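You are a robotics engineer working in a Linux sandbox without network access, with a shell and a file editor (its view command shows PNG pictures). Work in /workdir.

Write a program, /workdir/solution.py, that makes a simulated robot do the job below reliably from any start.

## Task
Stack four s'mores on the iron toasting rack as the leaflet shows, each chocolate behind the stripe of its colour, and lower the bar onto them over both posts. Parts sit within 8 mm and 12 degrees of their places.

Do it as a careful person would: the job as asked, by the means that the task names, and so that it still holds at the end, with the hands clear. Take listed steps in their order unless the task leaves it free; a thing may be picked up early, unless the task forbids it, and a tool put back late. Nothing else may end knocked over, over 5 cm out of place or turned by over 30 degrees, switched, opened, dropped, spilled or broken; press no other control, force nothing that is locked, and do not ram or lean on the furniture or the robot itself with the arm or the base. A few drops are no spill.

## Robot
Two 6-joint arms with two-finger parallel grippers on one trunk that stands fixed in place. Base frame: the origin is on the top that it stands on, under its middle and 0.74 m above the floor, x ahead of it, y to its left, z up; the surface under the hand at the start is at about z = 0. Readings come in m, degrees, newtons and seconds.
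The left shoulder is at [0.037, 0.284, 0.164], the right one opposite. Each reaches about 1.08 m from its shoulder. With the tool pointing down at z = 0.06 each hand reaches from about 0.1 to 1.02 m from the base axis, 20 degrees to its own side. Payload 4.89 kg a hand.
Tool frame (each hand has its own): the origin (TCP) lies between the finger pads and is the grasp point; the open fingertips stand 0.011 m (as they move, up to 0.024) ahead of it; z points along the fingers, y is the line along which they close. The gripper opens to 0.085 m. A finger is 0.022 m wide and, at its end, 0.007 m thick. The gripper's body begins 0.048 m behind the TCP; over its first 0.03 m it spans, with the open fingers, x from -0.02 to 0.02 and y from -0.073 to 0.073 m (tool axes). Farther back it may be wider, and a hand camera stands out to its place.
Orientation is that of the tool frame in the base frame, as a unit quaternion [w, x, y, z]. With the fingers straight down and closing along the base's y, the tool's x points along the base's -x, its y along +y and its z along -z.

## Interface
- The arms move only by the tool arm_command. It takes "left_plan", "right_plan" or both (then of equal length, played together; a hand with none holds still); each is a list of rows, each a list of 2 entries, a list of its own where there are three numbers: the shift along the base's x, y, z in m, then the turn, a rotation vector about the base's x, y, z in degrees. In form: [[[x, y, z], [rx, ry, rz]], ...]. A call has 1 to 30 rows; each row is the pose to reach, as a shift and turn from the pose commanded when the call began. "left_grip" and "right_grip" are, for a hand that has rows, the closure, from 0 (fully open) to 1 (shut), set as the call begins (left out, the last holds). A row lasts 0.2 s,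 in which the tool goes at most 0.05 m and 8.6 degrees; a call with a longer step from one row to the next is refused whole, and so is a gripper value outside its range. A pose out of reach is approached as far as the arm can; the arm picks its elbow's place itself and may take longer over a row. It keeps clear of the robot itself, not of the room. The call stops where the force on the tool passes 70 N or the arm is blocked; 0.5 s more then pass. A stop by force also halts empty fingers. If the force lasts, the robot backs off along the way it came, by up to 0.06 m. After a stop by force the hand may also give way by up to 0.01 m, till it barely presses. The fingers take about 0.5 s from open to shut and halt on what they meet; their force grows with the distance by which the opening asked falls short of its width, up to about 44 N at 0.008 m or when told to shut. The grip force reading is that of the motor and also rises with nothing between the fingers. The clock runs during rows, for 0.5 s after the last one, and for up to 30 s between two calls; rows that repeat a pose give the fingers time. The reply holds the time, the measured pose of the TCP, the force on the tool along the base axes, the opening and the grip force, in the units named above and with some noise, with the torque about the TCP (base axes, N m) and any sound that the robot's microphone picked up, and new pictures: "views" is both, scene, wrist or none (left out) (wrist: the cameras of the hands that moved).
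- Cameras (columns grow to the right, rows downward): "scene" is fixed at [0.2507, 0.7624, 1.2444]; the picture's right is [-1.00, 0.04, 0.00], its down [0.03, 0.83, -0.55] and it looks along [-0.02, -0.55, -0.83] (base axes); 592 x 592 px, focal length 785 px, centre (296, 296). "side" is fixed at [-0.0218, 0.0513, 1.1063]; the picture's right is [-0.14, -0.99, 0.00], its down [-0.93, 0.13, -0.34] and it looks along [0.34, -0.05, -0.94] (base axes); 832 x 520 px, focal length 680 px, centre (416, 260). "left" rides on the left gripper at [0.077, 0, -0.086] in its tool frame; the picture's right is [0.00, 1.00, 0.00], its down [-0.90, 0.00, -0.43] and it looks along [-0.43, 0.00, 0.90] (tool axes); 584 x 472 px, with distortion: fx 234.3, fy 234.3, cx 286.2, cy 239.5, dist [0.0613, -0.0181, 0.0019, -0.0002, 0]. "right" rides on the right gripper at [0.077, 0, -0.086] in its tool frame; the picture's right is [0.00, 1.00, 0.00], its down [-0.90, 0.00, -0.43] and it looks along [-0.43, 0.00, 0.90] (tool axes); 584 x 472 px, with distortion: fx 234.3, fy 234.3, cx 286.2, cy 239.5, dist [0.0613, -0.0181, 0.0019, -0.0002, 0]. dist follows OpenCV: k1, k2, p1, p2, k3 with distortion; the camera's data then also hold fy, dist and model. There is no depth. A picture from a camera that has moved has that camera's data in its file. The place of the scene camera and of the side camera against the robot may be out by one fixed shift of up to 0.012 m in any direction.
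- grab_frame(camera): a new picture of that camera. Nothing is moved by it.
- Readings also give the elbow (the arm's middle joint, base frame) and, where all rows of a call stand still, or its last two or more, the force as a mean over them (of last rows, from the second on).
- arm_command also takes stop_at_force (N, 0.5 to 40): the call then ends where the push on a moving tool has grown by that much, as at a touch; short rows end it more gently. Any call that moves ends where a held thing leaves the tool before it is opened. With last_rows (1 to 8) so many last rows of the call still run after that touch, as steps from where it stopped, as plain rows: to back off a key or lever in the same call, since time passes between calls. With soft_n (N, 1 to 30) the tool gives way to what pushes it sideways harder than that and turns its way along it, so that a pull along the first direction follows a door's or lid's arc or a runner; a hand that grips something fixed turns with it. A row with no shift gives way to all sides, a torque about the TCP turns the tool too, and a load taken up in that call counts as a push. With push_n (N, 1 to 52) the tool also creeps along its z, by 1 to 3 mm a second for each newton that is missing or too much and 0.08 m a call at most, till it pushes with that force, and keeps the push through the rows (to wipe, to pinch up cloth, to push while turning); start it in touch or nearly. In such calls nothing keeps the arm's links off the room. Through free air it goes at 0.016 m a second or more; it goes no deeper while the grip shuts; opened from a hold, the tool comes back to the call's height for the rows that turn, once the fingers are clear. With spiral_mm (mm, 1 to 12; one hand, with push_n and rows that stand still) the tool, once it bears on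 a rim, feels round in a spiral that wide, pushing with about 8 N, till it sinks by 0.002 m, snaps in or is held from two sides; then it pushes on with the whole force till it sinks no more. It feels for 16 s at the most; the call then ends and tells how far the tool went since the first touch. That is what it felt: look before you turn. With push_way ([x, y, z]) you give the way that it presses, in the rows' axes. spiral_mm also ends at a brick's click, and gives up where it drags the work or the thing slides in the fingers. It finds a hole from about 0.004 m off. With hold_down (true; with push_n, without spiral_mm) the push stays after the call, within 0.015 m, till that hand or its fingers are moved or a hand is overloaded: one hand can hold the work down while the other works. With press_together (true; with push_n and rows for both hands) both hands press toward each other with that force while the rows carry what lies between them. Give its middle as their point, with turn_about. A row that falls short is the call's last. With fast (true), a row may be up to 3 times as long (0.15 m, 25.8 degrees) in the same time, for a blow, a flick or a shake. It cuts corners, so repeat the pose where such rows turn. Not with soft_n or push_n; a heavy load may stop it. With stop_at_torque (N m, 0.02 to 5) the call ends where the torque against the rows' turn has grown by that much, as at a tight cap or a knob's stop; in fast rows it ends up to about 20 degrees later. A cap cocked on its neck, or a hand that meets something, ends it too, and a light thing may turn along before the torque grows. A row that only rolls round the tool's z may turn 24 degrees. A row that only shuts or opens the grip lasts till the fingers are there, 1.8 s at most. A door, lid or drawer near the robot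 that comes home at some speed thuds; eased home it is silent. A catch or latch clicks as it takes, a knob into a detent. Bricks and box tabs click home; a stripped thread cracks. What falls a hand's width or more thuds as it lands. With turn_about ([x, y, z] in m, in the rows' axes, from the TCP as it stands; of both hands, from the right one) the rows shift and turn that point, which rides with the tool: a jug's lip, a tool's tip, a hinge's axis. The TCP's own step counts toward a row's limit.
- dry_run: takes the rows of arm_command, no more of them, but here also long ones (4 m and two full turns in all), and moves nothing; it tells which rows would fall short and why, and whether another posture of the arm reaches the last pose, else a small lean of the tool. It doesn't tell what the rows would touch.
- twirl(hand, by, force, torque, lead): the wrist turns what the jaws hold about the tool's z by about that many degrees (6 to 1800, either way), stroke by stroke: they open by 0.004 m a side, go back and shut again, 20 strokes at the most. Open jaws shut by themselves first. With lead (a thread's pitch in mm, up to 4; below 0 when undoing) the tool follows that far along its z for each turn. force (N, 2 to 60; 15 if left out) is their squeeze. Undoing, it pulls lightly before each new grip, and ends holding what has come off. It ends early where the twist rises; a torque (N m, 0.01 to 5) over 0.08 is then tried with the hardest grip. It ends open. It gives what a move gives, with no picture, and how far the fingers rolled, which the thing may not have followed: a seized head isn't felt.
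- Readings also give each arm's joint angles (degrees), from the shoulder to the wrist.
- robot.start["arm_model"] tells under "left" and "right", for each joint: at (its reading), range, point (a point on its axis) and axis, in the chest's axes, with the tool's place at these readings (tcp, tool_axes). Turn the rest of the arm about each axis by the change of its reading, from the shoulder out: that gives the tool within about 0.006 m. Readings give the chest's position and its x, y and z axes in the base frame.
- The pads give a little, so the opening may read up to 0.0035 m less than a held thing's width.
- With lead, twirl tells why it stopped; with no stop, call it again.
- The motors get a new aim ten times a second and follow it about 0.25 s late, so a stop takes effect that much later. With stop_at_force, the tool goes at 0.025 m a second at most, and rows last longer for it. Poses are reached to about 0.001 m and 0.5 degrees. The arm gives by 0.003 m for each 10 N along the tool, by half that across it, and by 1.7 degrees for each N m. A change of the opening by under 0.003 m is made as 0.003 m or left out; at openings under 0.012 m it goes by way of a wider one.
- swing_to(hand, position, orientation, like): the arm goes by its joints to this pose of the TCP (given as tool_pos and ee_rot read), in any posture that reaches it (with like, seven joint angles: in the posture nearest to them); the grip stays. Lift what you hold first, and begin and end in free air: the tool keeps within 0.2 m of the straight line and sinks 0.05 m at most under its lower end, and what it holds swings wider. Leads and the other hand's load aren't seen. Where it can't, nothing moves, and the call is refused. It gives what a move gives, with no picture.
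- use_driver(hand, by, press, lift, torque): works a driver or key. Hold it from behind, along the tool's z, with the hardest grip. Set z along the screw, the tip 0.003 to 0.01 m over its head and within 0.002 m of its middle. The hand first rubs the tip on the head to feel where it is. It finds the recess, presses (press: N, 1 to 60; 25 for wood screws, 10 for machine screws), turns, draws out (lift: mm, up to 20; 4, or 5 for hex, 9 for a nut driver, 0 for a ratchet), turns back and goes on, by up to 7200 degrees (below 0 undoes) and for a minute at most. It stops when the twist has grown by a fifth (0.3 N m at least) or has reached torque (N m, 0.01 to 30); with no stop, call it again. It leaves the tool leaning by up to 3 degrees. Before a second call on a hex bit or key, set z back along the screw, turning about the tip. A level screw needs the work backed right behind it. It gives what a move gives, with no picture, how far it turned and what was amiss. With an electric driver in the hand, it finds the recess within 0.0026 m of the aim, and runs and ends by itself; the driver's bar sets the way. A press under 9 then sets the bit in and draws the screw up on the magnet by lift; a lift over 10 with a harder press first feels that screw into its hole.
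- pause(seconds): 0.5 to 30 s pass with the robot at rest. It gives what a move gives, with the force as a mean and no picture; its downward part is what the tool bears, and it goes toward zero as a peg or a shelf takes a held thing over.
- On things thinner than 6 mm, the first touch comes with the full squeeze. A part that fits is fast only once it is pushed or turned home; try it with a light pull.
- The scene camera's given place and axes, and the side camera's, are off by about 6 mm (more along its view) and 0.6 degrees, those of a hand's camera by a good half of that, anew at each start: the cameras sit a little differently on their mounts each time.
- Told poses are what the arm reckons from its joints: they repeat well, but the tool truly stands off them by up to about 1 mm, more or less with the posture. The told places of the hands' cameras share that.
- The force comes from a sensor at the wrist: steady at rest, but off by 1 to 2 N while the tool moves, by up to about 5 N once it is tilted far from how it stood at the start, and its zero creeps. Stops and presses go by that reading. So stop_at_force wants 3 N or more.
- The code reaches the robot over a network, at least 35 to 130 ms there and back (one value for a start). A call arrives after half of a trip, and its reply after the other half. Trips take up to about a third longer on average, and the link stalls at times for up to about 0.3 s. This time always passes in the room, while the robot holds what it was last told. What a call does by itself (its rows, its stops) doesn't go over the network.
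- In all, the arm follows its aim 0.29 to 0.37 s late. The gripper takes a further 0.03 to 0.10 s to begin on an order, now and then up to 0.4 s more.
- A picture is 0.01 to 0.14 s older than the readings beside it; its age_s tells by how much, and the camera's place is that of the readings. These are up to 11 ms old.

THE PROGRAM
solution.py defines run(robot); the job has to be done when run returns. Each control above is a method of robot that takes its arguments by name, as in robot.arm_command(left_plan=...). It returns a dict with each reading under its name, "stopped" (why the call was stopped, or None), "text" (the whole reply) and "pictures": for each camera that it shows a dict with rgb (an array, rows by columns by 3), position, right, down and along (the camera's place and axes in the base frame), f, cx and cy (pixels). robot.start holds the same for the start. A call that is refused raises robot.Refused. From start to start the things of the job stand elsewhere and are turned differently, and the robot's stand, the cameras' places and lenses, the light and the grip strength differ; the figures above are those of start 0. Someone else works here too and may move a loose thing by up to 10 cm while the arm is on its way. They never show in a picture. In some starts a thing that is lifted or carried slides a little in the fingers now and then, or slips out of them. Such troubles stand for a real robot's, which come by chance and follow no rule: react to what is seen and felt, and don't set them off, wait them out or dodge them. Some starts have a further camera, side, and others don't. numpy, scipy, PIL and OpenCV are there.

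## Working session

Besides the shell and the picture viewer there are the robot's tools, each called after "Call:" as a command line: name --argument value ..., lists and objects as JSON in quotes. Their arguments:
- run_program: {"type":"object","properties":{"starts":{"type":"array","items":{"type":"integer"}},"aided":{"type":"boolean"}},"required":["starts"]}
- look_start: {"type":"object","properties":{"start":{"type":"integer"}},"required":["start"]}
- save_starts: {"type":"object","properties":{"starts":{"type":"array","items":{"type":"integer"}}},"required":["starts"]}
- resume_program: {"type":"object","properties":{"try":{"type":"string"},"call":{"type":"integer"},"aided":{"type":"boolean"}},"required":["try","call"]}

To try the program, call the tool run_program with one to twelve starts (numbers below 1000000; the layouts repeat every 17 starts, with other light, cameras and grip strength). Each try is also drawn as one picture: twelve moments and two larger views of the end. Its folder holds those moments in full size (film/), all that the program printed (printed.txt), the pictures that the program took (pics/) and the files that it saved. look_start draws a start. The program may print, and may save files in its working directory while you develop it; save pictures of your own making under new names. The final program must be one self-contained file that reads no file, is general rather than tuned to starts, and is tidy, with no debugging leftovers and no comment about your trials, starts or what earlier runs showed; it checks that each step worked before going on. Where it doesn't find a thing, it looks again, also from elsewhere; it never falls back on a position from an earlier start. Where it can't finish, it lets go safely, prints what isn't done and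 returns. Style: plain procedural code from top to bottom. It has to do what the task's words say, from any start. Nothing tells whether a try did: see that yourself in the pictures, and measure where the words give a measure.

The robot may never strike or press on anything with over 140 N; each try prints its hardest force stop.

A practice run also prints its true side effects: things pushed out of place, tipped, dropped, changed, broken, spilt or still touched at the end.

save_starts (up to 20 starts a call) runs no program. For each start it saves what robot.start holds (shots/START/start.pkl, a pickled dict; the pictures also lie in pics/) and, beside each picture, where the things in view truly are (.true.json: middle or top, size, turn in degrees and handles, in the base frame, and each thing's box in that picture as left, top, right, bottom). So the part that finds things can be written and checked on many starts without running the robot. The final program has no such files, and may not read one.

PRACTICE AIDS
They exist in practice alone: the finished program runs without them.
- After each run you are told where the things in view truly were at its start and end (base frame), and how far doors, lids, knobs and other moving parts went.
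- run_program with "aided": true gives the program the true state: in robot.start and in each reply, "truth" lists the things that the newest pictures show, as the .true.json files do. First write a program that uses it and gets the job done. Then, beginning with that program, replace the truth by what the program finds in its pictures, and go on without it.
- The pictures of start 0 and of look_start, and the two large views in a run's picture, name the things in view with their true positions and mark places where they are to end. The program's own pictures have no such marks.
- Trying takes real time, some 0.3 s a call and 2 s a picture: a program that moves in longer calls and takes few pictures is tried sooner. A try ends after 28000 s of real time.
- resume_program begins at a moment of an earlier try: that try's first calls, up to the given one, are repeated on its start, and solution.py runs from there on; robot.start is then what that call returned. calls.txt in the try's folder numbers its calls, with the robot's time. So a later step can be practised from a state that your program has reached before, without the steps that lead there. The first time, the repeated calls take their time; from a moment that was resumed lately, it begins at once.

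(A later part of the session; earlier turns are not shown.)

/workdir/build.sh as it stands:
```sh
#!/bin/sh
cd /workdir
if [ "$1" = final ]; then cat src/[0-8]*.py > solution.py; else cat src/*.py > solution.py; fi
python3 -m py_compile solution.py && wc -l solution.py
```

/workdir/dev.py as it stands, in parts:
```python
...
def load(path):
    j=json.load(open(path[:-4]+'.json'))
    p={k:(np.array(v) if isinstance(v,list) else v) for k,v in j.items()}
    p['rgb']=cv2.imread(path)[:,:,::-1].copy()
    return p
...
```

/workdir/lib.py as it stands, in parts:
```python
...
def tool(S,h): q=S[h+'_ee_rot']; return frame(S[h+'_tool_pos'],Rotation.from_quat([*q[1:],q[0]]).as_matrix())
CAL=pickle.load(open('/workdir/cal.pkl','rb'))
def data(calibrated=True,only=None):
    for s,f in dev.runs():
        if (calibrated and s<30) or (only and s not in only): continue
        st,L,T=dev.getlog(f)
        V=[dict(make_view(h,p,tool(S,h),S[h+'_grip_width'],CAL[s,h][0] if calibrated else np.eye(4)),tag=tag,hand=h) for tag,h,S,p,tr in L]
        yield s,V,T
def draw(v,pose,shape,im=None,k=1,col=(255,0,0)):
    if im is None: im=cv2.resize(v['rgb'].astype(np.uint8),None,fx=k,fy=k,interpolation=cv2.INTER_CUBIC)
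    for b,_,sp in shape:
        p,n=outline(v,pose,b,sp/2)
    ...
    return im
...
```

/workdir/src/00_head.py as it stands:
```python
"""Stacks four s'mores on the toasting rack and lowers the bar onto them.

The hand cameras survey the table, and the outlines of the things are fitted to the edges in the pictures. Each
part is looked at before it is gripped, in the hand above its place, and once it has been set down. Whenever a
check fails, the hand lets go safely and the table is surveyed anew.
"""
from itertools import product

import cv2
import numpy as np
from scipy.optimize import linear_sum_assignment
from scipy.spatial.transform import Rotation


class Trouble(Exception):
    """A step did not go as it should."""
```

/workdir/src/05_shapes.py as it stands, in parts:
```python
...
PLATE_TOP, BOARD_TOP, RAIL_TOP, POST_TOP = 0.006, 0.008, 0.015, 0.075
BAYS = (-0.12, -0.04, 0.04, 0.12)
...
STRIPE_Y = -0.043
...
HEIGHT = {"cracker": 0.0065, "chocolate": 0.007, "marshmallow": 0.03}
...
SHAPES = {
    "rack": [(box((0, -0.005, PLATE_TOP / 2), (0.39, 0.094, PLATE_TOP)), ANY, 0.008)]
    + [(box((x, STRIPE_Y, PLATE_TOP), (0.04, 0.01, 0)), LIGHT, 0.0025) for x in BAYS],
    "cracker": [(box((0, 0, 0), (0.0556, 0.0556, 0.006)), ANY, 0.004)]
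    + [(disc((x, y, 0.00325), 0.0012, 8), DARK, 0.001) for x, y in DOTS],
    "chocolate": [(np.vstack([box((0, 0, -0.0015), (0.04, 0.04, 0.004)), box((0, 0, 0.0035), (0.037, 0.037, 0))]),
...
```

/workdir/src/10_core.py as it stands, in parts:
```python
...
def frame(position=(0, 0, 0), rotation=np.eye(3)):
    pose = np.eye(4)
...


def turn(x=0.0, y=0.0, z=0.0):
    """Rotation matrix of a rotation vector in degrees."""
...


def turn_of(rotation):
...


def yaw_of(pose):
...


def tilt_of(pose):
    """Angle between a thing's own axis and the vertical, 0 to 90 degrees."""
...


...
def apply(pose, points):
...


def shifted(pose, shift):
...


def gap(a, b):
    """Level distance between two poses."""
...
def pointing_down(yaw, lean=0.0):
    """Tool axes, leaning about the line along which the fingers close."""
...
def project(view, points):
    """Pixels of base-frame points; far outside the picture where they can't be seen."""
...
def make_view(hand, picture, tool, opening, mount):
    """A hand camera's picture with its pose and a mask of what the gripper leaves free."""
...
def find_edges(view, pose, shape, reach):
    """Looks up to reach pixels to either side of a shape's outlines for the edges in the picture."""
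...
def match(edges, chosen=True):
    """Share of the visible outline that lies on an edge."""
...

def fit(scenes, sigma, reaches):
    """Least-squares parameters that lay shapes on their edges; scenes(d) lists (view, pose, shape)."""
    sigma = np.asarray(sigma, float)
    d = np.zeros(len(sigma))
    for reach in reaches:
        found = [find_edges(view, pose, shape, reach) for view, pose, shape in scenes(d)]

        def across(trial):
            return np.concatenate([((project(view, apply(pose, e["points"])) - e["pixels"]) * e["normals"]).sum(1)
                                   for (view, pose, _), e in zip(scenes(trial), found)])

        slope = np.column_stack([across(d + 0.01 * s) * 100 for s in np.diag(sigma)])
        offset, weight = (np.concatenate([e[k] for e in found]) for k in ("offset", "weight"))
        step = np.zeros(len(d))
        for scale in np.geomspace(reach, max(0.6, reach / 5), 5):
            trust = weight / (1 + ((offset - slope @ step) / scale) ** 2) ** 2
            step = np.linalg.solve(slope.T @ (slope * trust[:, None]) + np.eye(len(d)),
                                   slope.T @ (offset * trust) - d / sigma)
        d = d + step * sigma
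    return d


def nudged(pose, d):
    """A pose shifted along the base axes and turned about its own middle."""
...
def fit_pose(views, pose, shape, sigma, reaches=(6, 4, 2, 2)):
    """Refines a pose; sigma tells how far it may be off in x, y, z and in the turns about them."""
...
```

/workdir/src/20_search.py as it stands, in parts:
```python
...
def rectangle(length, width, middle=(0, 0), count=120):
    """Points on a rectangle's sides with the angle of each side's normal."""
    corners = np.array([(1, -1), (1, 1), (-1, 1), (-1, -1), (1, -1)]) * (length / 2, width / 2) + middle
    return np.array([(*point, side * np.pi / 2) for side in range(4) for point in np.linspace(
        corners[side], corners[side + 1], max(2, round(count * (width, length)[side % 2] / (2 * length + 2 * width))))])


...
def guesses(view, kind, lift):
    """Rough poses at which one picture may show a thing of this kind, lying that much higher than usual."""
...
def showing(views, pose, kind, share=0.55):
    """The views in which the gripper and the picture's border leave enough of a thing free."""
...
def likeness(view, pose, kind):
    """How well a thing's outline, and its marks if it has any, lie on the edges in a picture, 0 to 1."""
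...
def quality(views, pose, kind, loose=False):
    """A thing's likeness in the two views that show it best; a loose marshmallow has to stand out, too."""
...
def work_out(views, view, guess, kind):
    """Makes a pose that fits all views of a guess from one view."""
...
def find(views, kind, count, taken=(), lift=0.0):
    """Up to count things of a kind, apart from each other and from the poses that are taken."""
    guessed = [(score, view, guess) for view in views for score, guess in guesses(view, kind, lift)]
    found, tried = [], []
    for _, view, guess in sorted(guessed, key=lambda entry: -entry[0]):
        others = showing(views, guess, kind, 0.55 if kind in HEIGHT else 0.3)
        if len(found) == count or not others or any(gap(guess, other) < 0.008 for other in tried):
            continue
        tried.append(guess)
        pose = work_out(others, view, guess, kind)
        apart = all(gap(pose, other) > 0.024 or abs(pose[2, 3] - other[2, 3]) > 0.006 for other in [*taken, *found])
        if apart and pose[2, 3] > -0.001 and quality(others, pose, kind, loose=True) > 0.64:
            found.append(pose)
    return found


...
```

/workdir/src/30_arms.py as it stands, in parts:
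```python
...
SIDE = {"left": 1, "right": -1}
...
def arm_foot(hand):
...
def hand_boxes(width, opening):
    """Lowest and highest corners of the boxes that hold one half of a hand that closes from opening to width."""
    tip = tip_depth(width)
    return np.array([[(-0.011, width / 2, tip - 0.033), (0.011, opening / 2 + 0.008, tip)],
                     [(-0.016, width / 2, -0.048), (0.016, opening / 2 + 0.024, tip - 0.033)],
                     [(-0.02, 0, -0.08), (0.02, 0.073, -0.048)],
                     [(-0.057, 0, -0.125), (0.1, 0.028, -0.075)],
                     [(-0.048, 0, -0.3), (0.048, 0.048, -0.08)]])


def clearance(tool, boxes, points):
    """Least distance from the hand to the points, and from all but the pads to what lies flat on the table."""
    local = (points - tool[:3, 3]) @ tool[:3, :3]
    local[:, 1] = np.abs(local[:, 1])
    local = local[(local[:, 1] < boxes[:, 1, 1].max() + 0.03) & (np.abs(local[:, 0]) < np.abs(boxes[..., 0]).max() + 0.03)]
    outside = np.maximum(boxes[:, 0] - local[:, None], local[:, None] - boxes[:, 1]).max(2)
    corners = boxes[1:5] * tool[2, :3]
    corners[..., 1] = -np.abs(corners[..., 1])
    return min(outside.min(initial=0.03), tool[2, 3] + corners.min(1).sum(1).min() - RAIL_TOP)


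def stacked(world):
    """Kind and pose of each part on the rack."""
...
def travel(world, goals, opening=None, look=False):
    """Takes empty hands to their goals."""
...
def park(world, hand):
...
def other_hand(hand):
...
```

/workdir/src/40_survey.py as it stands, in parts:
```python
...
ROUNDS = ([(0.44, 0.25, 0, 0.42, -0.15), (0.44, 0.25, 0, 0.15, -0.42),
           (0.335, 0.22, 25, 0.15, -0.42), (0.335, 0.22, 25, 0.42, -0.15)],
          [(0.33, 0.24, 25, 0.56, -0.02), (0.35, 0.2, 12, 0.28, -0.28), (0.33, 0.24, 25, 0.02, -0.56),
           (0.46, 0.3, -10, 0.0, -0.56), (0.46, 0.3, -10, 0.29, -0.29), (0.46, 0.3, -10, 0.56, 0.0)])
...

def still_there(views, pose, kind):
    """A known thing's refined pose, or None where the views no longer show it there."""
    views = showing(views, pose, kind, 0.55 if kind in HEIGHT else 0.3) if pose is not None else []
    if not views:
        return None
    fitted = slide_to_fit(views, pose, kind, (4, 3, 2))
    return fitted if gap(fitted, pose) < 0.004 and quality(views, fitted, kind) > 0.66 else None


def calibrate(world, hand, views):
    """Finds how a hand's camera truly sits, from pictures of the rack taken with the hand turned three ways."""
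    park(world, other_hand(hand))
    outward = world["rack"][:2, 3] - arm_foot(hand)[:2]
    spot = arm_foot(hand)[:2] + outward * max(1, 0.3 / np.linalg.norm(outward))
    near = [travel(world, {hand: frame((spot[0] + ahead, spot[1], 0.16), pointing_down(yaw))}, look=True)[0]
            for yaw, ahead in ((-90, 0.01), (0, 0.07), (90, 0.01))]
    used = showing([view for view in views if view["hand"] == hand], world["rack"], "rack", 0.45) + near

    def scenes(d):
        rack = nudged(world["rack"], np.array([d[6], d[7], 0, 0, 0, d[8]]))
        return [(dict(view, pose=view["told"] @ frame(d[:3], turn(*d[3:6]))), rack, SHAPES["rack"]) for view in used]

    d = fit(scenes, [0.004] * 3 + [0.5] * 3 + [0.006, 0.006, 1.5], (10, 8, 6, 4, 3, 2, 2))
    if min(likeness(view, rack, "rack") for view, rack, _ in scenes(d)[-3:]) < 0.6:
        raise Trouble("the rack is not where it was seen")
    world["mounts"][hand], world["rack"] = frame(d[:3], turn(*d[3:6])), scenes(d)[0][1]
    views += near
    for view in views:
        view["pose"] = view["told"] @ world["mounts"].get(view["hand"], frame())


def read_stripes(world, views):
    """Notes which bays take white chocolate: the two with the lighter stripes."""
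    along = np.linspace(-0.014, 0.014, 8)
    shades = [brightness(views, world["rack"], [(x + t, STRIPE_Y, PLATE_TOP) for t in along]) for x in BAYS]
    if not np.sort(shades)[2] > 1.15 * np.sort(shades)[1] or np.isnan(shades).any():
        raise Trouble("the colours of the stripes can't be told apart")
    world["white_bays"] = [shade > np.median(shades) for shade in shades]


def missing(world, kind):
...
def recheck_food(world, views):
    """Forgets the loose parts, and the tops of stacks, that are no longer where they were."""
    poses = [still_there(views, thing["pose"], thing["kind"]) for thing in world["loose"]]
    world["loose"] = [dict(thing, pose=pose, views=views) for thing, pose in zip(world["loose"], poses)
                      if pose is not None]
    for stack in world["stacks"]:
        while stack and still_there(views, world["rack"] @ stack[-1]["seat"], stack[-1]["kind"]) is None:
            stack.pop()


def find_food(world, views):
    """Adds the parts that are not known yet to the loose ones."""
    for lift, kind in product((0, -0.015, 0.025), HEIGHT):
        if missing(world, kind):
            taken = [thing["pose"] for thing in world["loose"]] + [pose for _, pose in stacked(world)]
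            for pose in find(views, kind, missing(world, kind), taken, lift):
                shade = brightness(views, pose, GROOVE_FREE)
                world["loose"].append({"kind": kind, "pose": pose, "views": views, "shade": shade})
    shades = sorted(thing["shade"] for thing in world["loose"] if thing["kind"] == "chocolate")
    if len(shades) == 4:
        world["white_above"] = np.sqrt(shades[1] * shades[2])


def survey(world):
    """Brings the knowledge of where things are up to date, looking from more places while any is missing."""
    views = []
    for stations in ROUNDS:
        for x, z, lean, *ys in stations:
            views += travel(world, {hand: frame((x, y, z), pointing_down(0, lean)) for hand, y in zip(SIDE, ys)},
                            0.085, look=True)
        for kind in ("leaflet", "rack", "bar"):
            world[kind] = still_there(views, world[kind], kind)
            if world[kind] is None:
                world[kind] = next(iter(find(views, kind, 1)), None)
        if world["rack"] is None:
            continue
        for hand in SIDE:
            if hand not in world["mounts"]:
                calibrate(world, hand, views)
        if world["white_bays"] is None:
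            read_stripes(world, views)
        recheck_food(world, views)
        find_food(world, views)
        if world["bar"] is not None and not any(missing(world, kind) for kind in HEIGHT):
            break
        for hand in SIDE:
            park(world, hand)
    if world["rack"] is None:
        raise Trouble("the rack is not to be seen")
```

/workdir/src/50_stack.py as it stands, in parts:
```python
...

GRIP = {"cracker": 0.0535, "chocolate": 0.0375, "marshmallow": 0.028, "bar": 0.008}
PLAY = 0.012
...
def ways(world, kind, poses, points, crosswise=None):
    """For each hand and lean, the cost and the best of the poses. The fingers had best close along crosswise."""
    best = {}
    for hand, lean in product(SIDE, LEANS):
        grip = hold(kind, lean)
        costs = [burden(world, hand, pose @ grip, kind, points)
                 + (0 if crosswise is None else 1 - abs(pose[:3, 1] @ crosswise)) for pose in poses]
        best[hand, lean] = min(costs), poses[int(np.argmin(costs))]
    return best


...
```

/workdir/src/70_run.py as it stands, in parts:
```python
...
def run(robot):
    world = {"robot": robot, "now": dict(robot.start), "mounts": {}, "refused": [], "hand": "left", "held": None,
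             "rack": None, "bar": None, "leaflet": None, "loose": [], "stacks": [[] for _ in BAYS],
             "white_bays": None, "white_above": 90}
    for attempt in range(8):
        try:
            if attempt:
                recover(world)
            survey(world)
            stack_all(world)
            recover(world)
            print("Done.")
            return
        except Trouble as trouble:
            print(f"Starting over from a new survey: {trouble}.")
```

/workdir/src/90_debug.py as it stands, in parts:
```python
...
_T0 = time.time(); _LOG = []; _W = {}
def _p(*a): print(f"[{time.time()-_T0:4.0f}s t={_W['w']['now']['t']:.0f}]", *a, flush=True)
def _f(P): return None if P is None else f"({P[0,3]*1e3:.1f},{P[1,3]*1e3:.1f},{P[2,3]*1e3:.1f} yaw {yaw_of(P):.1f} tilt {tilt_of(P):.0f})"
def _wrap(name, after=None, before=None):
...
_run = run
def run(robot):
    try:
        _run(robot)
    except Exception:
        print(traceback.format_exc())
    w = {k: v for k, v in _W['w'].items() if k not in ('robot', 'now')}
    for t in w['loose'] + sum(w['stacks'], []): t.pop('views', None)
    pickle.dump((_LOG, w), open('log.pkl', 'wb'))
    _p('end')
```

```bash
cd /workdir; cat >> lib.py <<'E'
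def runlog(run):
    L,w=pickle.load(open(glob.glob(f'/workdir/runs/{run}*/log.pkl')[0],'rb'))
    V=[]
    for i,e in enumerate(L):
        p=dict(e['picture'],rgb=cv2.imdecode(e['png'],1))
        V.append(dict(make_view(e['hand'],p,e['tool'],e['opening'],w['mounts'].get(e['hand'],np.eye(4))),id=i,notes=e['notes'],truth=e['truth'],t=e['t'],opening=e['opening']))
    return V,w
def sheet(ims,cols,out='v/a.png',k=1):
    ims=list(ims)+[np.zeros_like(ims[0])]*(-len(ims)%cols)
    im=np.vstack([np.hstack(ims[i:i+cols]) for i in range(0,len(ims),cols)])
    cv2.imwrite(out,cv2.resize(im,None,fx=k,fy=k,interpolation=cv2.INTER_AREA))
def bgr(v): return v['rgb'].astype(np.uint8)[:,:,::-1]
E
cat > t.py <<'E'
from lib import *
V,w=runlog('007_start47')
used=showing([v for v in V[:8] if v['hand']=='left'],w['rack'],'rack',0.45)+V[8:11]
def scenes(d):
    rack = nudged(w["rack"], np.array([d[6], d[7], 0, 0, 0, d[8]]))
    return [(dict(view, pose=view["told"] @ frame(d[:3], turn(*d[3:6]))), rack, SHAPES["rack"]) for view in used]
d = fit(scenes, [0.004] * 3 + [0.5] * 3 + [0.006, 0.006, 1.5], (10, 8, 6, 4, 3, 2, 2))
print(d*1000,[likeness(v,r,'rack') for v,r,_ in scenes(d)],w['rack'],CAL[47,'left'])
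ims=[draw(v,r,s)[:,:,::-1] for v,r,s in scenes(d)[-3:]]
V,w=runlog('007_start43')
ims+=[bgr(V[i]) for i in (14,15,16,17,32,44,45,47,48)]
sheet(ims,4,k=0.8)
E
python3 t.py
```

```text
[    1.25     8.87    -3.22   643.07 -1050.8   3839.52    -1.64    -3.56 -4083.66] [np.float64(0.8985065762291568), np.float64(0.8294090614280932), np.float64(0.31203297117908874), np.float64(0.33689778239419754)] [[ 0.21  0.98  0.    0.2 ]
 [-0.98  0.21  0.   -0.01]
 [ 0.    0.    1.    0.  ]
 [ 0.    0.    0.    1.  ]] (array([[ 1.  , -0.01,  0.01,  0.  ],
       [ 0.01,  1.  ,  0.  , -0.  ],
       [-0.01, -0.  ,  1.  , -0.01],
       [ 0.  ,  0.  ,  0.  ,  1.  ]]), array([[ 0.2 ,  0.98,  0.  ,  0.2 ],
       [-0.98,  0.2 ,  0.  , -0.01],
       [ 0.  ,  0.  ,  1.  ,  0.  ],
       [ 0.  ,  0.  ,  0.  ,  1.  ]]))
```

View /workdir/v/a.png

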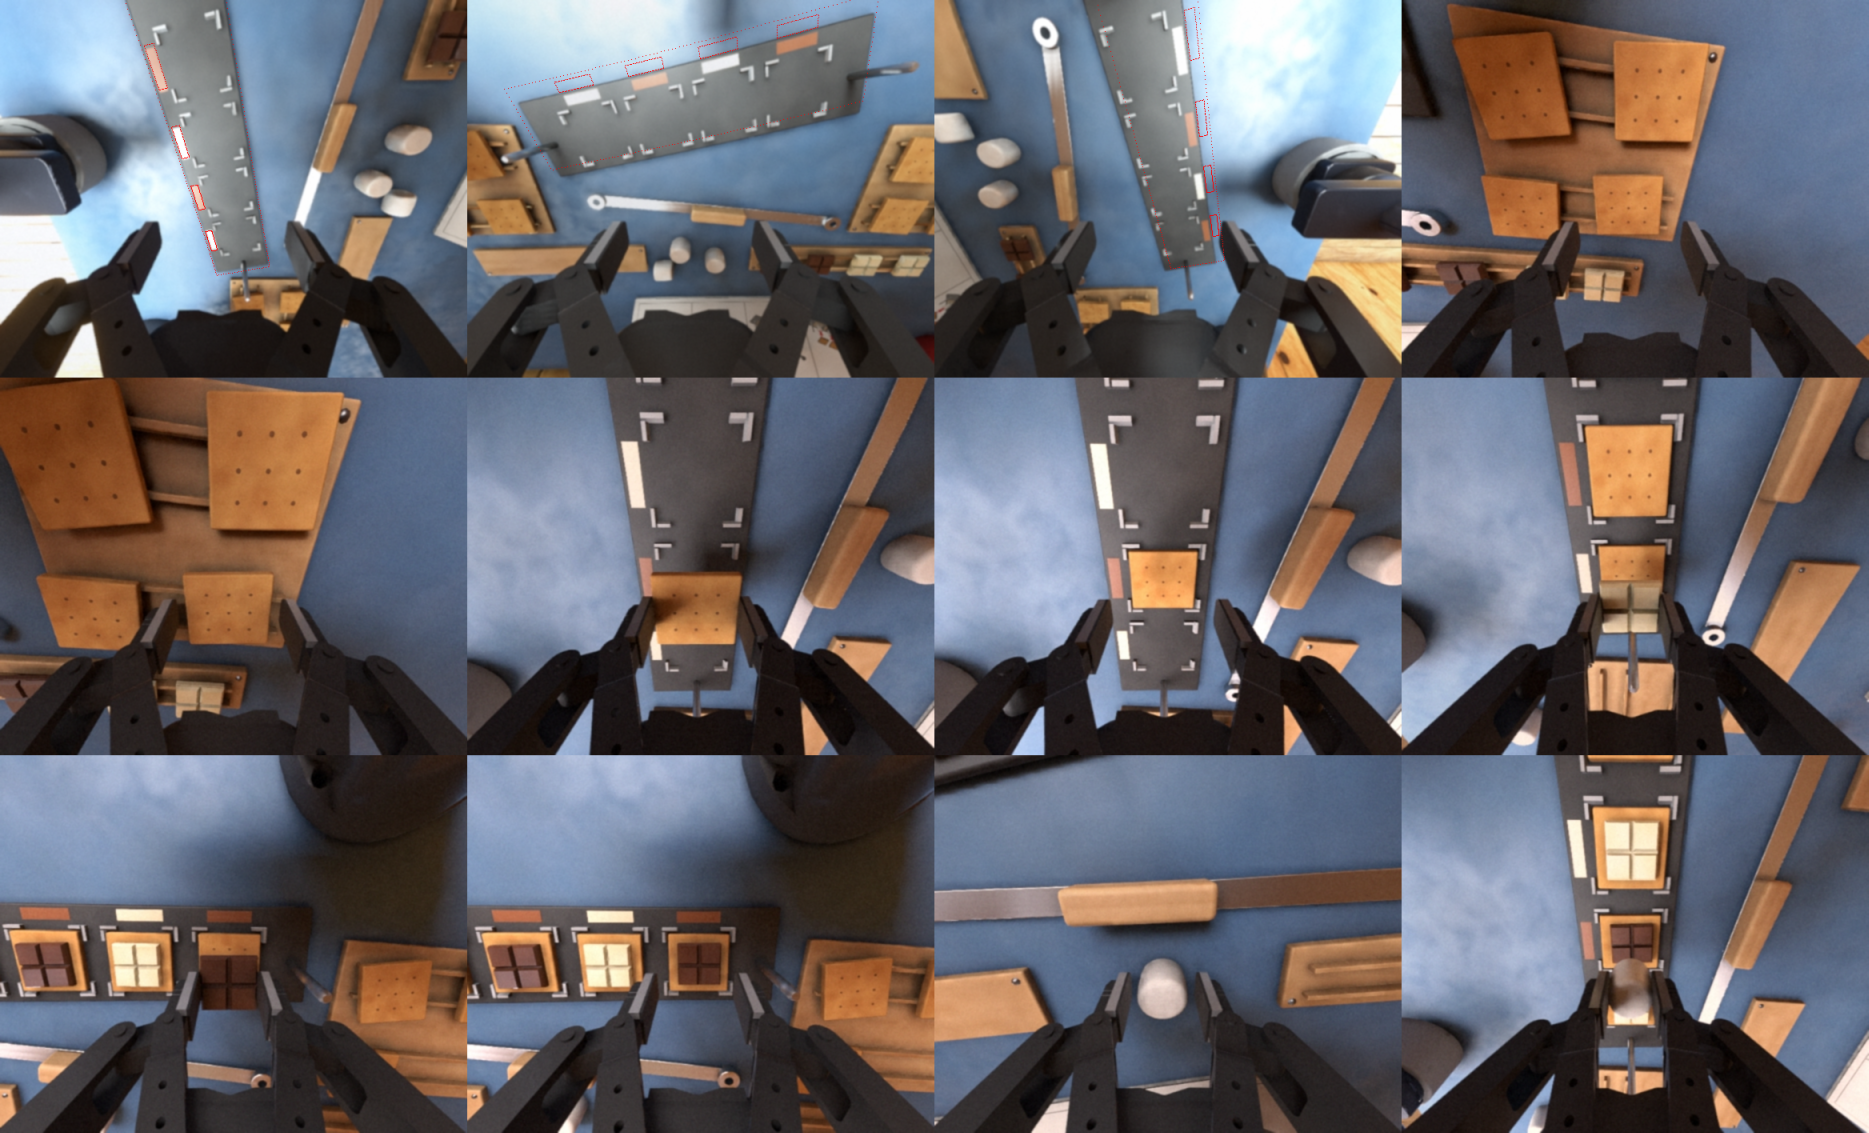

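```bash
cd /workdir; cat > ed.py <<'E'
def sub(f,a,b):
    p='/workdir/src/'+f; s=open(p).read()
    assert s.count(a)==1,(f,a,s.count(a))
    open(p,'w').write(s.replace(a,b))
def between(f,a,b,new):
    p='/workdir/src/'+f; s=open(p).read()
    i=s.index(a); j=s.index(b,i) if b else len(s)
    open(p,'w').write(s[:i]+new+s[j:])
E
python3 - <<'E'
from ed import *
sub('00_head.py','import linear_sum_assignment','import least_squares, linear_sum_assignment')
sub('10_core.py','def fit(scenes, sigma, reaches):','def fit(scenes, sigma, reaches, start=0.0):')
sub('10_core.py','d = np.zeros(len(sigma))','d = np.zeros(len(sigma)) + start')
between('40_survey.py','def calibrate(','def read_stripes(','''def lock_on(view, rack):
    """The rack's pose as one view has it, whose camera may sit a centimetre off."""
    trials = [shifted(rack, (x, y, 0)) for x, y in product(np.arange(-0.018, 0.019, 0.004), repeat=2)]
    best = max(trials, key=lambda trial: match(find_edges(view, trial, SHAPES["rack"], 4)))
    return fit_pose([view], best, SHAPES["rack"], (0.004, 0.004, 0.004, 0.5, 0.5, 1), (8, 5, 3, 2))


def calibrate(world, hand, views):
    """Finds how a hand's camera truly sits, from pictures of the rack taken with the hand turned three ways."""
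    park(world, other_hand(hand))
    outward = world["rack"][:2, 3] - arm_foot(hand)[:2]
    spot = arm_foot(hand)[:2] + outward * max(1, 0.3 / np.linalg.norm(outward))
    near = [travel(world, {hand: frame((spot[0] + ahead, spot[1], 0.16), pointing_down(yaw))}, look=True)[0]
            for yaw, ahead in ((-90, 0.01), (0, 0.07), (90, 0.01))]
    used = near + showing([view for view in views if view["hand"] == hand], world["rack"], "rack", 0.45)
    sigma = np.array([0.004] * 3 + [0.5] * 3 + [0.006, 0.006, 1.5])
    stripes = np.array([(x, y, PLATE_TOP) for x in BAYS for y in (STRIPE_Y, -STRIPE_Y)])
    seen = [project(view, apply(lock_on(view, world["rack"]), stripes)) for view in near]

    def scenes(d):
        rack = nudged(world["rack"], np.array([d[6], d[7], 0, 0, 0, d[8]]))
        return [(dict(view, pose=view["told"] @ frame(d[:3], turn(*d[3:6]))), rack, SHAPES["rack"]) for view in used]

    def misses(d):
        return np.concatenate([d / sigma] + [(project(view, apply(rack, stripes)) - pixels).ravel()
                                             for (view, rack, _), pixels in zip(scenes(d), seen)])

    d = fit(scenes, sigma, (5, 4, 3, 2, 2), least_squares(misses, 0 * sigma, x_scale=sigma, loss="soft_l1").x)
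    if min(likeness(view, rack, "rack") for view, rack, _ in scenes(d)[:3]) < 0.6:
        raise Trouble("the rack is not where it was seen")
    world["mounts"][hand], world["rack"] = frame(d[:3], turn(*d[3:6])), scenes(d)[0][1]
    views += near
    for view in views:
        view["pose"] = view["told"] @ world["mounts"].get(view["hand"], frame())


''')
between('40_survey.py','    for stack in world["stacks"]:\n        while stack','def find_food(','''    for stack in world["stacks"]:
        shown = [still_there(views, world["rack"] @ part["seat"], part["kind"], 0.55) is not None for part in stack]
        if any(shown) or len(stack) == 1:
            del stack[max(np.flatnonzero(shown) + 1, default=0):]


''')
sub('40_survey.py','def still_there(views, pose, kind):','def still_there(views, pose, kind, least=0.66):')
sub('40_survey.py','quality(views, fitted, kind) > 0.66','quality(views, fitted, kind) > least')
sub('40_survey.py','''taken = [thing["pose"] for thing in world["loose"]] + [pose for _, pose in stacked(world)]''','''taken = [(thing["kind"], thing["pose"]) for thing in world["loose"]] + stacked(world)''')
sub('20_search.py','''        apart = all(gap(pose, other) > 0.024 or abs(pose[2, 3] - other[2, 3]) > 0.006 for other in [*taken, *found])
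''','''        apart = all(gap(pose, other) > 0.024 or pose[2, 3] - other[2, 3] > (0.03 if name == kind else 0.005)
                    for name, other in [*taken, *((kind, other) for other in found)])
''')
sub('20_search.py','apart from each other and from the poses that are taken','apart from each other and from the known ones, given as kind and pose')
sub('30_arms.py','''                     [(-0.016, width / 2, -0.048), (0.016, opening / 2 + 0.024, tip - 0.033)],
''','''                     [(-0.016, width / 2, tip - 0.05), (0.016, opening / 2 + 0.026, tip - 0.033)],
                     [(-0.02, width / 2, -0.048), (0.02, min(opening / 2 + 0.04, 0.073), tip - 0.05)],
''')
sub('30_arms.py','corners = boxes[1:5] * tool[2, :3]','corners = boxes[1:6] * tool[2, :3]')
sub('50_stack.py','"marshmallow": 0.028','"marshmallow": 0.027')
sub('50_stack.py','> 1.5','> 0.8')
sub('50_stack.py','else 1 - abs(pose[:3, 1] @ crosswise))','else 3 - 3 * abs(pose[:3, 1] @ crosswise))')
sub('90_debug.py','''def run(robot):
    try:
''','''class _Robot:
    def __init__(s, r): s.r = r; s.start = r.start
    def __getattr__(s, n): return getattr(s.r, n)
    def dry_run(s, **k):
        r = s.r.dry_run(**k)
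        if 'short' in r['text']: _p('  dry:', r['text'][:230])
        return r
_wrap('holding', lambda r, w: r or _p('  not holding', w['now'][w['held']['hand'] + '_grasp_force'], w['now'][w['held']['hand'] + '_grip_width']))
def run(robot):
    robot = _Robot(robot)
    try:
''')
sub('70_run.py','range(8)','range(4)')
E
cat > t.py <<'E'
from lib import *
import lib
# offline calibration test on all data (incl. starts 19, 24)
for s,V,T in data(False):
    w={'mounts':{}, 'rack':find([V[4],V[7],V[6]],'rack',1)[0]}
    views=V[:8]
    for h in ('left','right'):
        near=[v for v in V if v['tag']=='calib' and v['hand']==h]
        it=iter(near)
        lib.park=lambda *a:None; lib.travel=lambda *a,**k:[next(it)]
        t0=time.time()
        try:
            calibrate(w,h,views)
            print(s,h,w['mounts'][h][:3,3]*1000,turn_of(w['mounts'][h][:3,:3]),(w['mounts'][h][:3,3]-CAL[s,h][0][:3,3])*1000 if (s,h) in CAL else '',w['rack'][:2,3]*1000,round(time.time()-t0,1),flush=True)
        except Exception as e: print(s,h,repr(e))
E
python3 t.py
```

```text
19 left [-0.15  0.96 -4.52] [ 0.08 -0.14 -0.1 ]  [274.8   99.16] 1.5
19 right [-0.57 -3.39  1.57] [-0.09  0.36  0.21]  [275.32  98.38] 1.4
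24 left Trouble('the rack is not where it was seen')
24 right Trouble('the rack is not where it was seen')
34 left [ 1.23 -2.17 -1.41] [0.08 0.09 0.06] [-0.   -0.05  0.02] [258.77  -7.26] 1.4
34 right [-0.59  0.07  0.41] [-0.64 -0.18 -0.02] [0.01 0.   0.  ] [258.3   -6.86] 1.4
35 left [ 2.44 -3.34  0.32] [-0.04  0.12  0.43] [ 0.   -0.01 -0.  ] [233.92  -2.97] 1.4
35 right [-2.99  2.15  1.22] [-0.26 -0.29 -0.28] [0.01 0.01 0.  ] [234.18  -3.54] 1.4Traceback (most recent call last):
  File "/workdir/t.py", line 5, in <module>
    w={'mounts':{}, 'rack':find([V[4],V[7],V[6]],'rack',1)[0]}
                           ~~~~~~~~~~~~~~~~~~~~~~~~~~~~~~~^^^
IndexError: list index out of range
```

```bash
cd /workdir; python3 - <<'E'
from ed import *
between('40_survey.py','def survey(',None,'''def rough_rack(views):
    """The rack's pose from the one view that shows it best, or None."""
    guessed = [(score, view, guess) for view in views for score, guess in guesses(view, "rack", 0)]
    score, view, guess = max(guessed, key=lambda entry: entry[0], default=(0, None, None))
    return work_out([view], view, guess, "rack") if score > 1.2 else None


def survey(world):
    """Brings the knowledge of where things are up to date, looking from more places while any is missing."""
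    views = []
    for stations in ROUNDS:
        for x, z, lean, *ys in stations:
            views += travel(world, {hand: frame((x, y, z), pointing_down(0, lean)) for hand, y in zip(SIDE, ys)},
                            0.085, look=True)
        if len(world["mounts"]) < len(SIDE):
            world["rack"] = rough_rack(views)
            if world["rack"] is None:
                continue
            for hand in SIDE:
                calibrate(world, hand, views)
            park(world, "right")
        for kind in ("leaflet", "rack", "bar"):
            world[kind] = still_there(views, world[kind], kind)
            if world[kind] is None:
                world[kind] = next(iter(find(views, kind, 1)), None)
        if world["rack"] is None:
            continue
        if world["white_bays"] is None:
            read_stripes(world, views)
        recheck_food(world, views)
        find_food(world, views)
        if world["bar"] is not None and not any(missing(world, kind) for kind in HEIGHT):
            break
    if world["rack"] is None:
        raise Trouble("the rack is not to be seen")
''')
sub('40_survey.py','''        if world["rack"] is None:
            continue
        if world["white_bays"]''','''        if world["rack"] is None:
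            continue
        if world["white_bays"]''')
E
cat > t.py <<'E'
from lib import *
import lib
for s,V,T in data(False):
    if s==24: continue
    w={'mounts':{}, 'rack':rough_rack([V[4],V[7],V[6]])}
    views=V[:8]
    for h in ('left','right'):
        near=[v for v in V if v['tag']=='calib' and v['hand']==h]
        it=iter(near)
        lib.park=lambda *a:None; lib.travel=lambda *a,**k:[next(it)]
        t0=time.time()
        try:
            calibrate(w,h,views)
            print(s,h,w['mounts'][h][:3,3]*1000,turn_of(w['mounts'][h][:3,:3]),(w['mounts'][h][:3,3]-CAL[s,h][0][:3,3])*1000 if (s,h) in CAL else '',w['rack'][:2,3]*1000,round(time.time()-t0,1),flush=True)
        except Exception as e: print(s,h,repr(e))
E
python3 t.py; ./build.sh
```

```text
19 left [-0.15  0.94 -4.54] [ 0.08 -0.14 -0.1 ]  [274.8   99.16] 1.7
19 right [-0.58 -3.38  1.57] [-0.09  0.36  0.2 ]  [275.31  98.39] 1.4
34 left [ 1.23 -2.16 -1.41] [0.08 0.09 0.06] [-0.01 -0.04  0.01] [258.77  -7.26] 1.3
34 right [-0.59  0.07  0.41] [-0.64 -0.18 -0.02] [0. 0. 0.] [258.3   -6.86] 1.4
35 left [ 2.44 -3.34  0.32] [-0.04  0.12  0.43] [ 0.   -0.01  0.  ] [233.92  -2.97] 1.4
35 right [-2.99  2.15  1.22] [-0.26 -0.29 -0.28] [0.01 0.01 0.  ] [234.18  -3.54] 1.4
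37 left [0.46 1.41 8.64] [-0.29  0.36  0.1 ] [-0.01 -0.02 -0.  ] [288.54 -18.27] 1.4
37 right [ 2.7  -1.41 -2.68] [-0.6  -1.48  5.37] [ 4.75 -1.37  0.01] [288.57 -18.39] 1.4
39 left [ 3.4   0.47 10.8 ] [-0.58  0.19  0.06] [ 0.  0. -0.] [171.35  49.33] 1.4
39 right [ 1.62 -0.02 -3.39] [-0.03 -0.17 -0.12] [0.01 0.04 0.02] [172.06  49.43] 1.4
41 left [-1.57  0.92  1.94] [ 0.12 -0.39  0.08] [-0.05 -0.01  0.01] [147.83 -20.55] 1.3
41 right [ 2.    1.51 -4.48] [0.07 0.25 0.22] [ 0. -0. -0.] [147.97 -20.96] 1.4
43 left [-0.94 -5.72 -1.64] [-0.9   0.85 -2.79] [-0.66 -4.76 -1.02] [255.25 204.86] 1.5
43 right [ 0.47  0.27 -0.84] [-0.07 -0.21 -0.24] [-0.01 -0.02  0.  ] [254.72 204.42] 1.4
44 left [-2.36 -2.96 -2.93] [-0.07 -0.16 -0.21] [ 0.   -0.01 -0.01] [231.83  44.4 ] 1.5
44 right [0.23 0.18 3.03] [-0.3  -0.22 -0.16] [-0.02 -0.02  0.  ] [231.54  43.86] 1.4
47 left [  3.61  -0.62 -10.02] [-0.25  0.29  0.35] [-0.02  0.04  0.  ] [202.33 -12.67] 1.4
47 right [5.35 2.61 5.88] [ 0.13 -0.13 -0.13] [ 0.   -0.01 -0.01] [202.32 -13.68] 1.5
48 left [-0.45  2.13  3.34] [-0.68  0.05  0.15] [ 0.01 -0.03  0.  ] [204.02  72.27] 1.5
48 right [ 2.74  5.16 -4.5 ] [-0.56  0.03 -0.01] [0.   0.01 0.  ] [204.58  72.2 ] 1.5
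49 left [-2.16  2.09  1.58] [-0.14 -0.06  0.37] [-0.02  0.01  0.  ] [226.57  -7.01] 1.4
49 right [ 0.85 -1.64 -5.31] [-0.22 -0.05  0.15] [-0.02  0.01  0.01] [226.54  -7.99] 1.4
1133 solution.py
```

```bash
cd /workdir; cat > t.py <<'E'
from lib import *
ims=[]
for s,V,T in data(False,only=[37,43]):
    R=rough_rack([V[4],V[7],V[6]]); h='right' if s==37 else 'left'
    print(R[:3,3]*1000,yaw_of(R),CAL[s,h][1][:3,3]*1000,yaw_of(CAL[s,h][1]))
    for v in [v for v in V if v['tag']=='calib' and v['hand']==h]:
        P=lock_on(v,R); print(P[:3,3]*1000,yaw_of(P),tilt_of(P),likeness(v,P,'rack'))
        ims.append(draw(v,P,SHAPES['rack'])[:,:,::-1])
sheet(ims,3)
E
python3 t.py
```

```text
[287.23 -19.1    0.  ] -89.88052867855478 [287.5  -18.93   0.  ] -90.01139497035365
[289.15 -19.15  -2.1 ] -90.01250878366554 0.37338235895075844 0.9663988874727784
[288.59 -18.32  -2.98] -90.00426821037735 0.20432886790128454 0.9555029705714105
[287.94 -18.79  -2.87] -89.98135311909449 0.42259224295442926 0.9717938756431224
[258.07 203.05   0.  ] -85.83631153690004 [254.34 204.96   0.  ] -85.84668266518464
[254.6  203.19   2.52] -86.09472658991307 0.8325013294636093 0.9260619311498691
[256.06 224.9   -0.02] -85.86259930157777 0.20341348687070232 0.5829921776893162
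[256.57 207.35  -0.16] -85.88621842287675 0.15352019058281782 0.973796995199363
```

View /workdir/v/a.png

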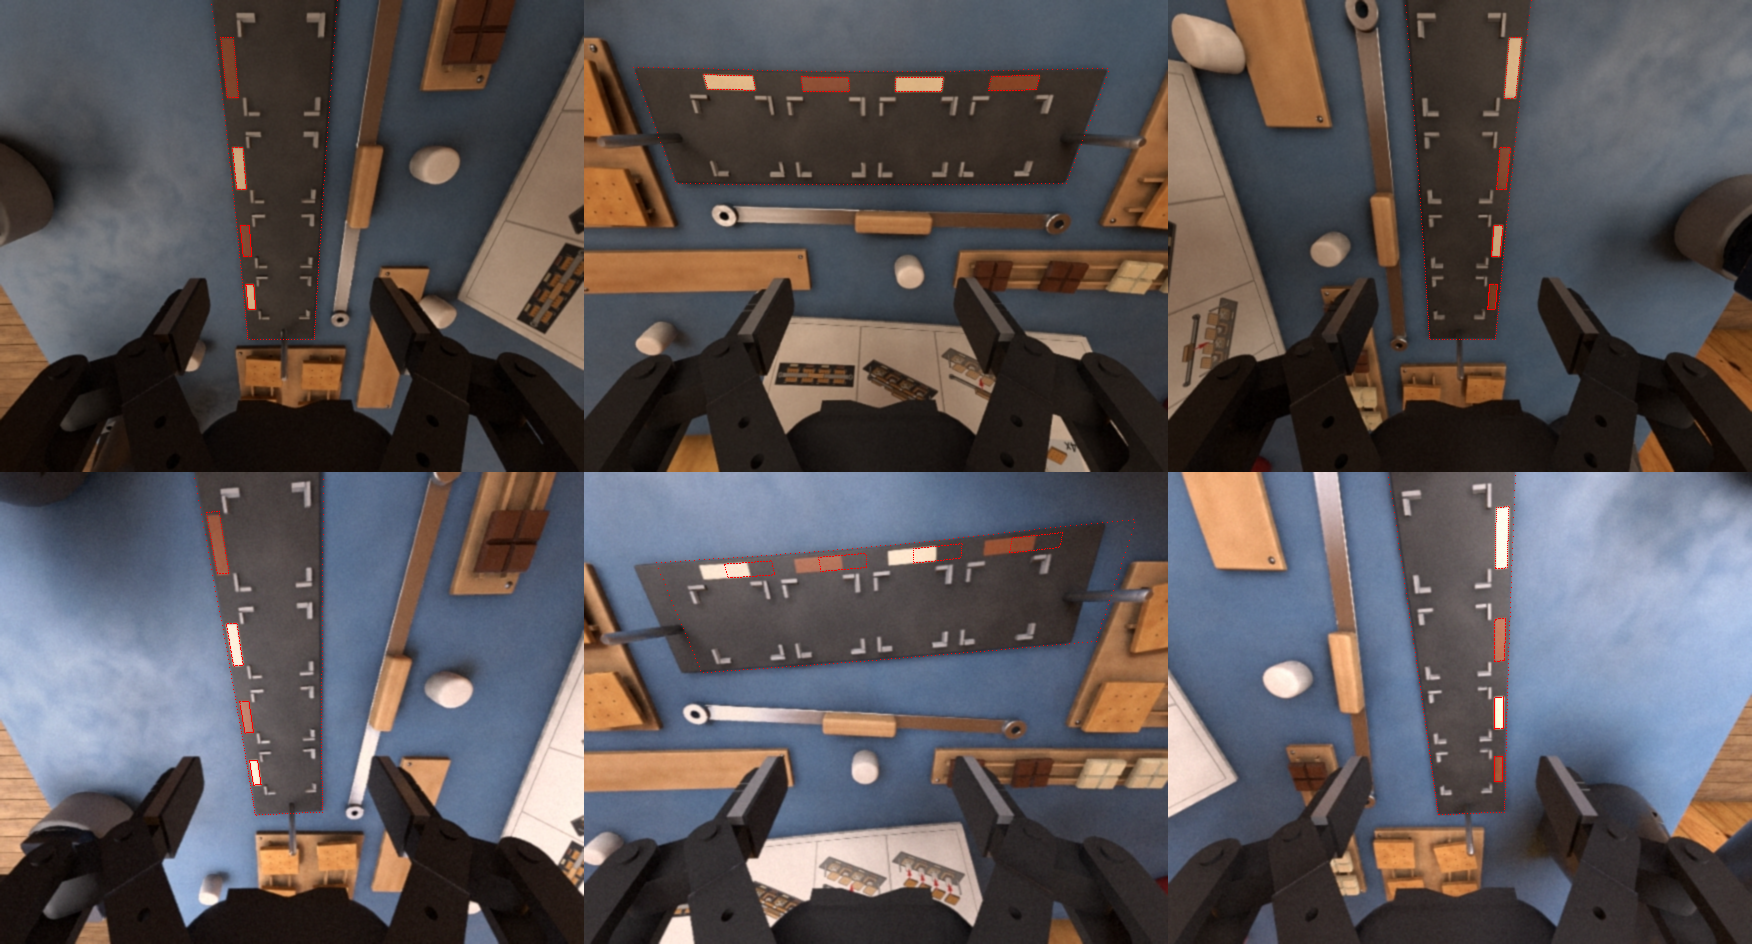

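```bash
cd /workdir; python3 - <<'E'
from ed import *
between('40_survey.py','    trials = [shifted(rack','def calibrate(','''    trials = [fit_pose([view], rack @ frame((x, y, 0)), SHAPES["rack"], (0.004, 0.004, 0.004, 0.5, 0.5, 1), (8, 5, 3))
              for x, y in product((-0.01, 0, 0.01), (-0.012, -0.006, 0, 0.006, 0.012))]
    return max(trials, key=lambda trial: likeness(view, trial, "rack"))


''')
sub('40_survey.py','scenes(d)[:3]) < 0.6:','scenes(d)[:3]) < 0.72:')
E
cat > t.py <<'E'
from lib import *
import lib
for s,V,T in data(False):
    if s==24: continue
    w={'mounts':{}, 'rack':rough_rack([V[4],V[7],V[6]])}
    views=V[:8]
    for h in ('left','right'):
        near=[v for v in V if v['tag']=='calib' and v['hand']==h]
        it=iter(near)
        lib.park=lambda *a:None; lib.travel=lambda *a,**k:[next(it)]
        t0=time.time()
        try:
            calibrate(w,h,views)
            print(s,h,(w['mounts'][h][:3,3]-CAL[s,h][0][:3,3])*1000 if (s,h) in CAL else '',np.array([likeness(v,w['rack'],'rack') for v in near]),round(time.time()-t0,1),flush=True)
        except Exception as e: print(s,h,repr(e))
E
python3 t.py; ./build.sh
```

```text
19 left  [0.98 0.98 0.98] 1.2
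19 right  [0.95 0.93 0.98] 1.2
34 left [ 0.01 -0.02  0.  ] [0.96 0.93 0.98] 1.1
34 right [ 0.  0. -0.] [0.96 0.92 0.98] 1.1
35 left [ 0.01 -0.   -0.  ] [0.98 0.94 0.96] 1.2
35 right [0.   0.01 0.  ] [0.98 0.95 0.97] 1.2
37 left [ 0.   -0.02  0.  ] [0.93 0.92 0.97] 1.2
37 right [ 0.01  0.02 -0.01] [0.96 0.94 0.97] 1.2
39 left [-0.  0.  0.] [0.98 0.94 0.97] 1.2
39 right [0.01 0.02 0.  ] [0.98 0.95 0.97] 1.2
41 left [-0.1  -0.    0.01] [0.97 0.96 0.95] 1.2
41 right [ 0.01 -0.01  0.  ] [0.97 0.95 0.95] 1.2
43 left [ 0. -0.  0.] [0.89 0.92 0.96] 1.2
43 right [ 0.  0. -0.] [0.95 0.93 0.98] 1.1
44 left [-0. -0.  0.] [0.93 0.91 0.94] 1.2
44 right [-0.   -0.01  0.  ] [0.95 0.92 0.96] 1.2
47 left [-0.02  0.01 -0.01] [0.94 0.87 0.95] 1.2
47 right [ 0. -0. -0.] [0.93 0.94 0.95] 1.2
48 left [ 0.01 -0.03  0.01] [0.86 0.95 0.97] 1.4
48 right [ 0.01 -0.01 -0.  ] [0.89 0.9  0.91] 1.3
49 left [-0.01  0.01  0.  ] [0.98 0.94 0.97] 1.2
49 right [-0.02 -0.    0.01] [0.97 0.94 0.97] 1.3
1133 solution.py
```

```bash
cd /workdir; python3 - <<'E'
from ed import *
sub('90_debug.py','''def _p(*a): print(f"[{time.time()-_T0:4.0f}s t={_W['w']['now']['t']:.0f}]", *a, flush=True)''','''_print = print; _TXT = []
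def _p(*a): _TXT.append(' '.join(map(str, (f"[{time.time()-_T0:4.0f}s t={_W['w']['now']['t']:.0f}]", *a))))
def print(*a): _print(*a); _p('!!!', *a)''')
sub('90_debug.py',"    _p('end')\n","    _p('end')\n    open('log.txt', 'w').write('\\n'.join(_TXT) + '\\n')\n")
E
./build.sh
```

```text
1136 solution.py
```

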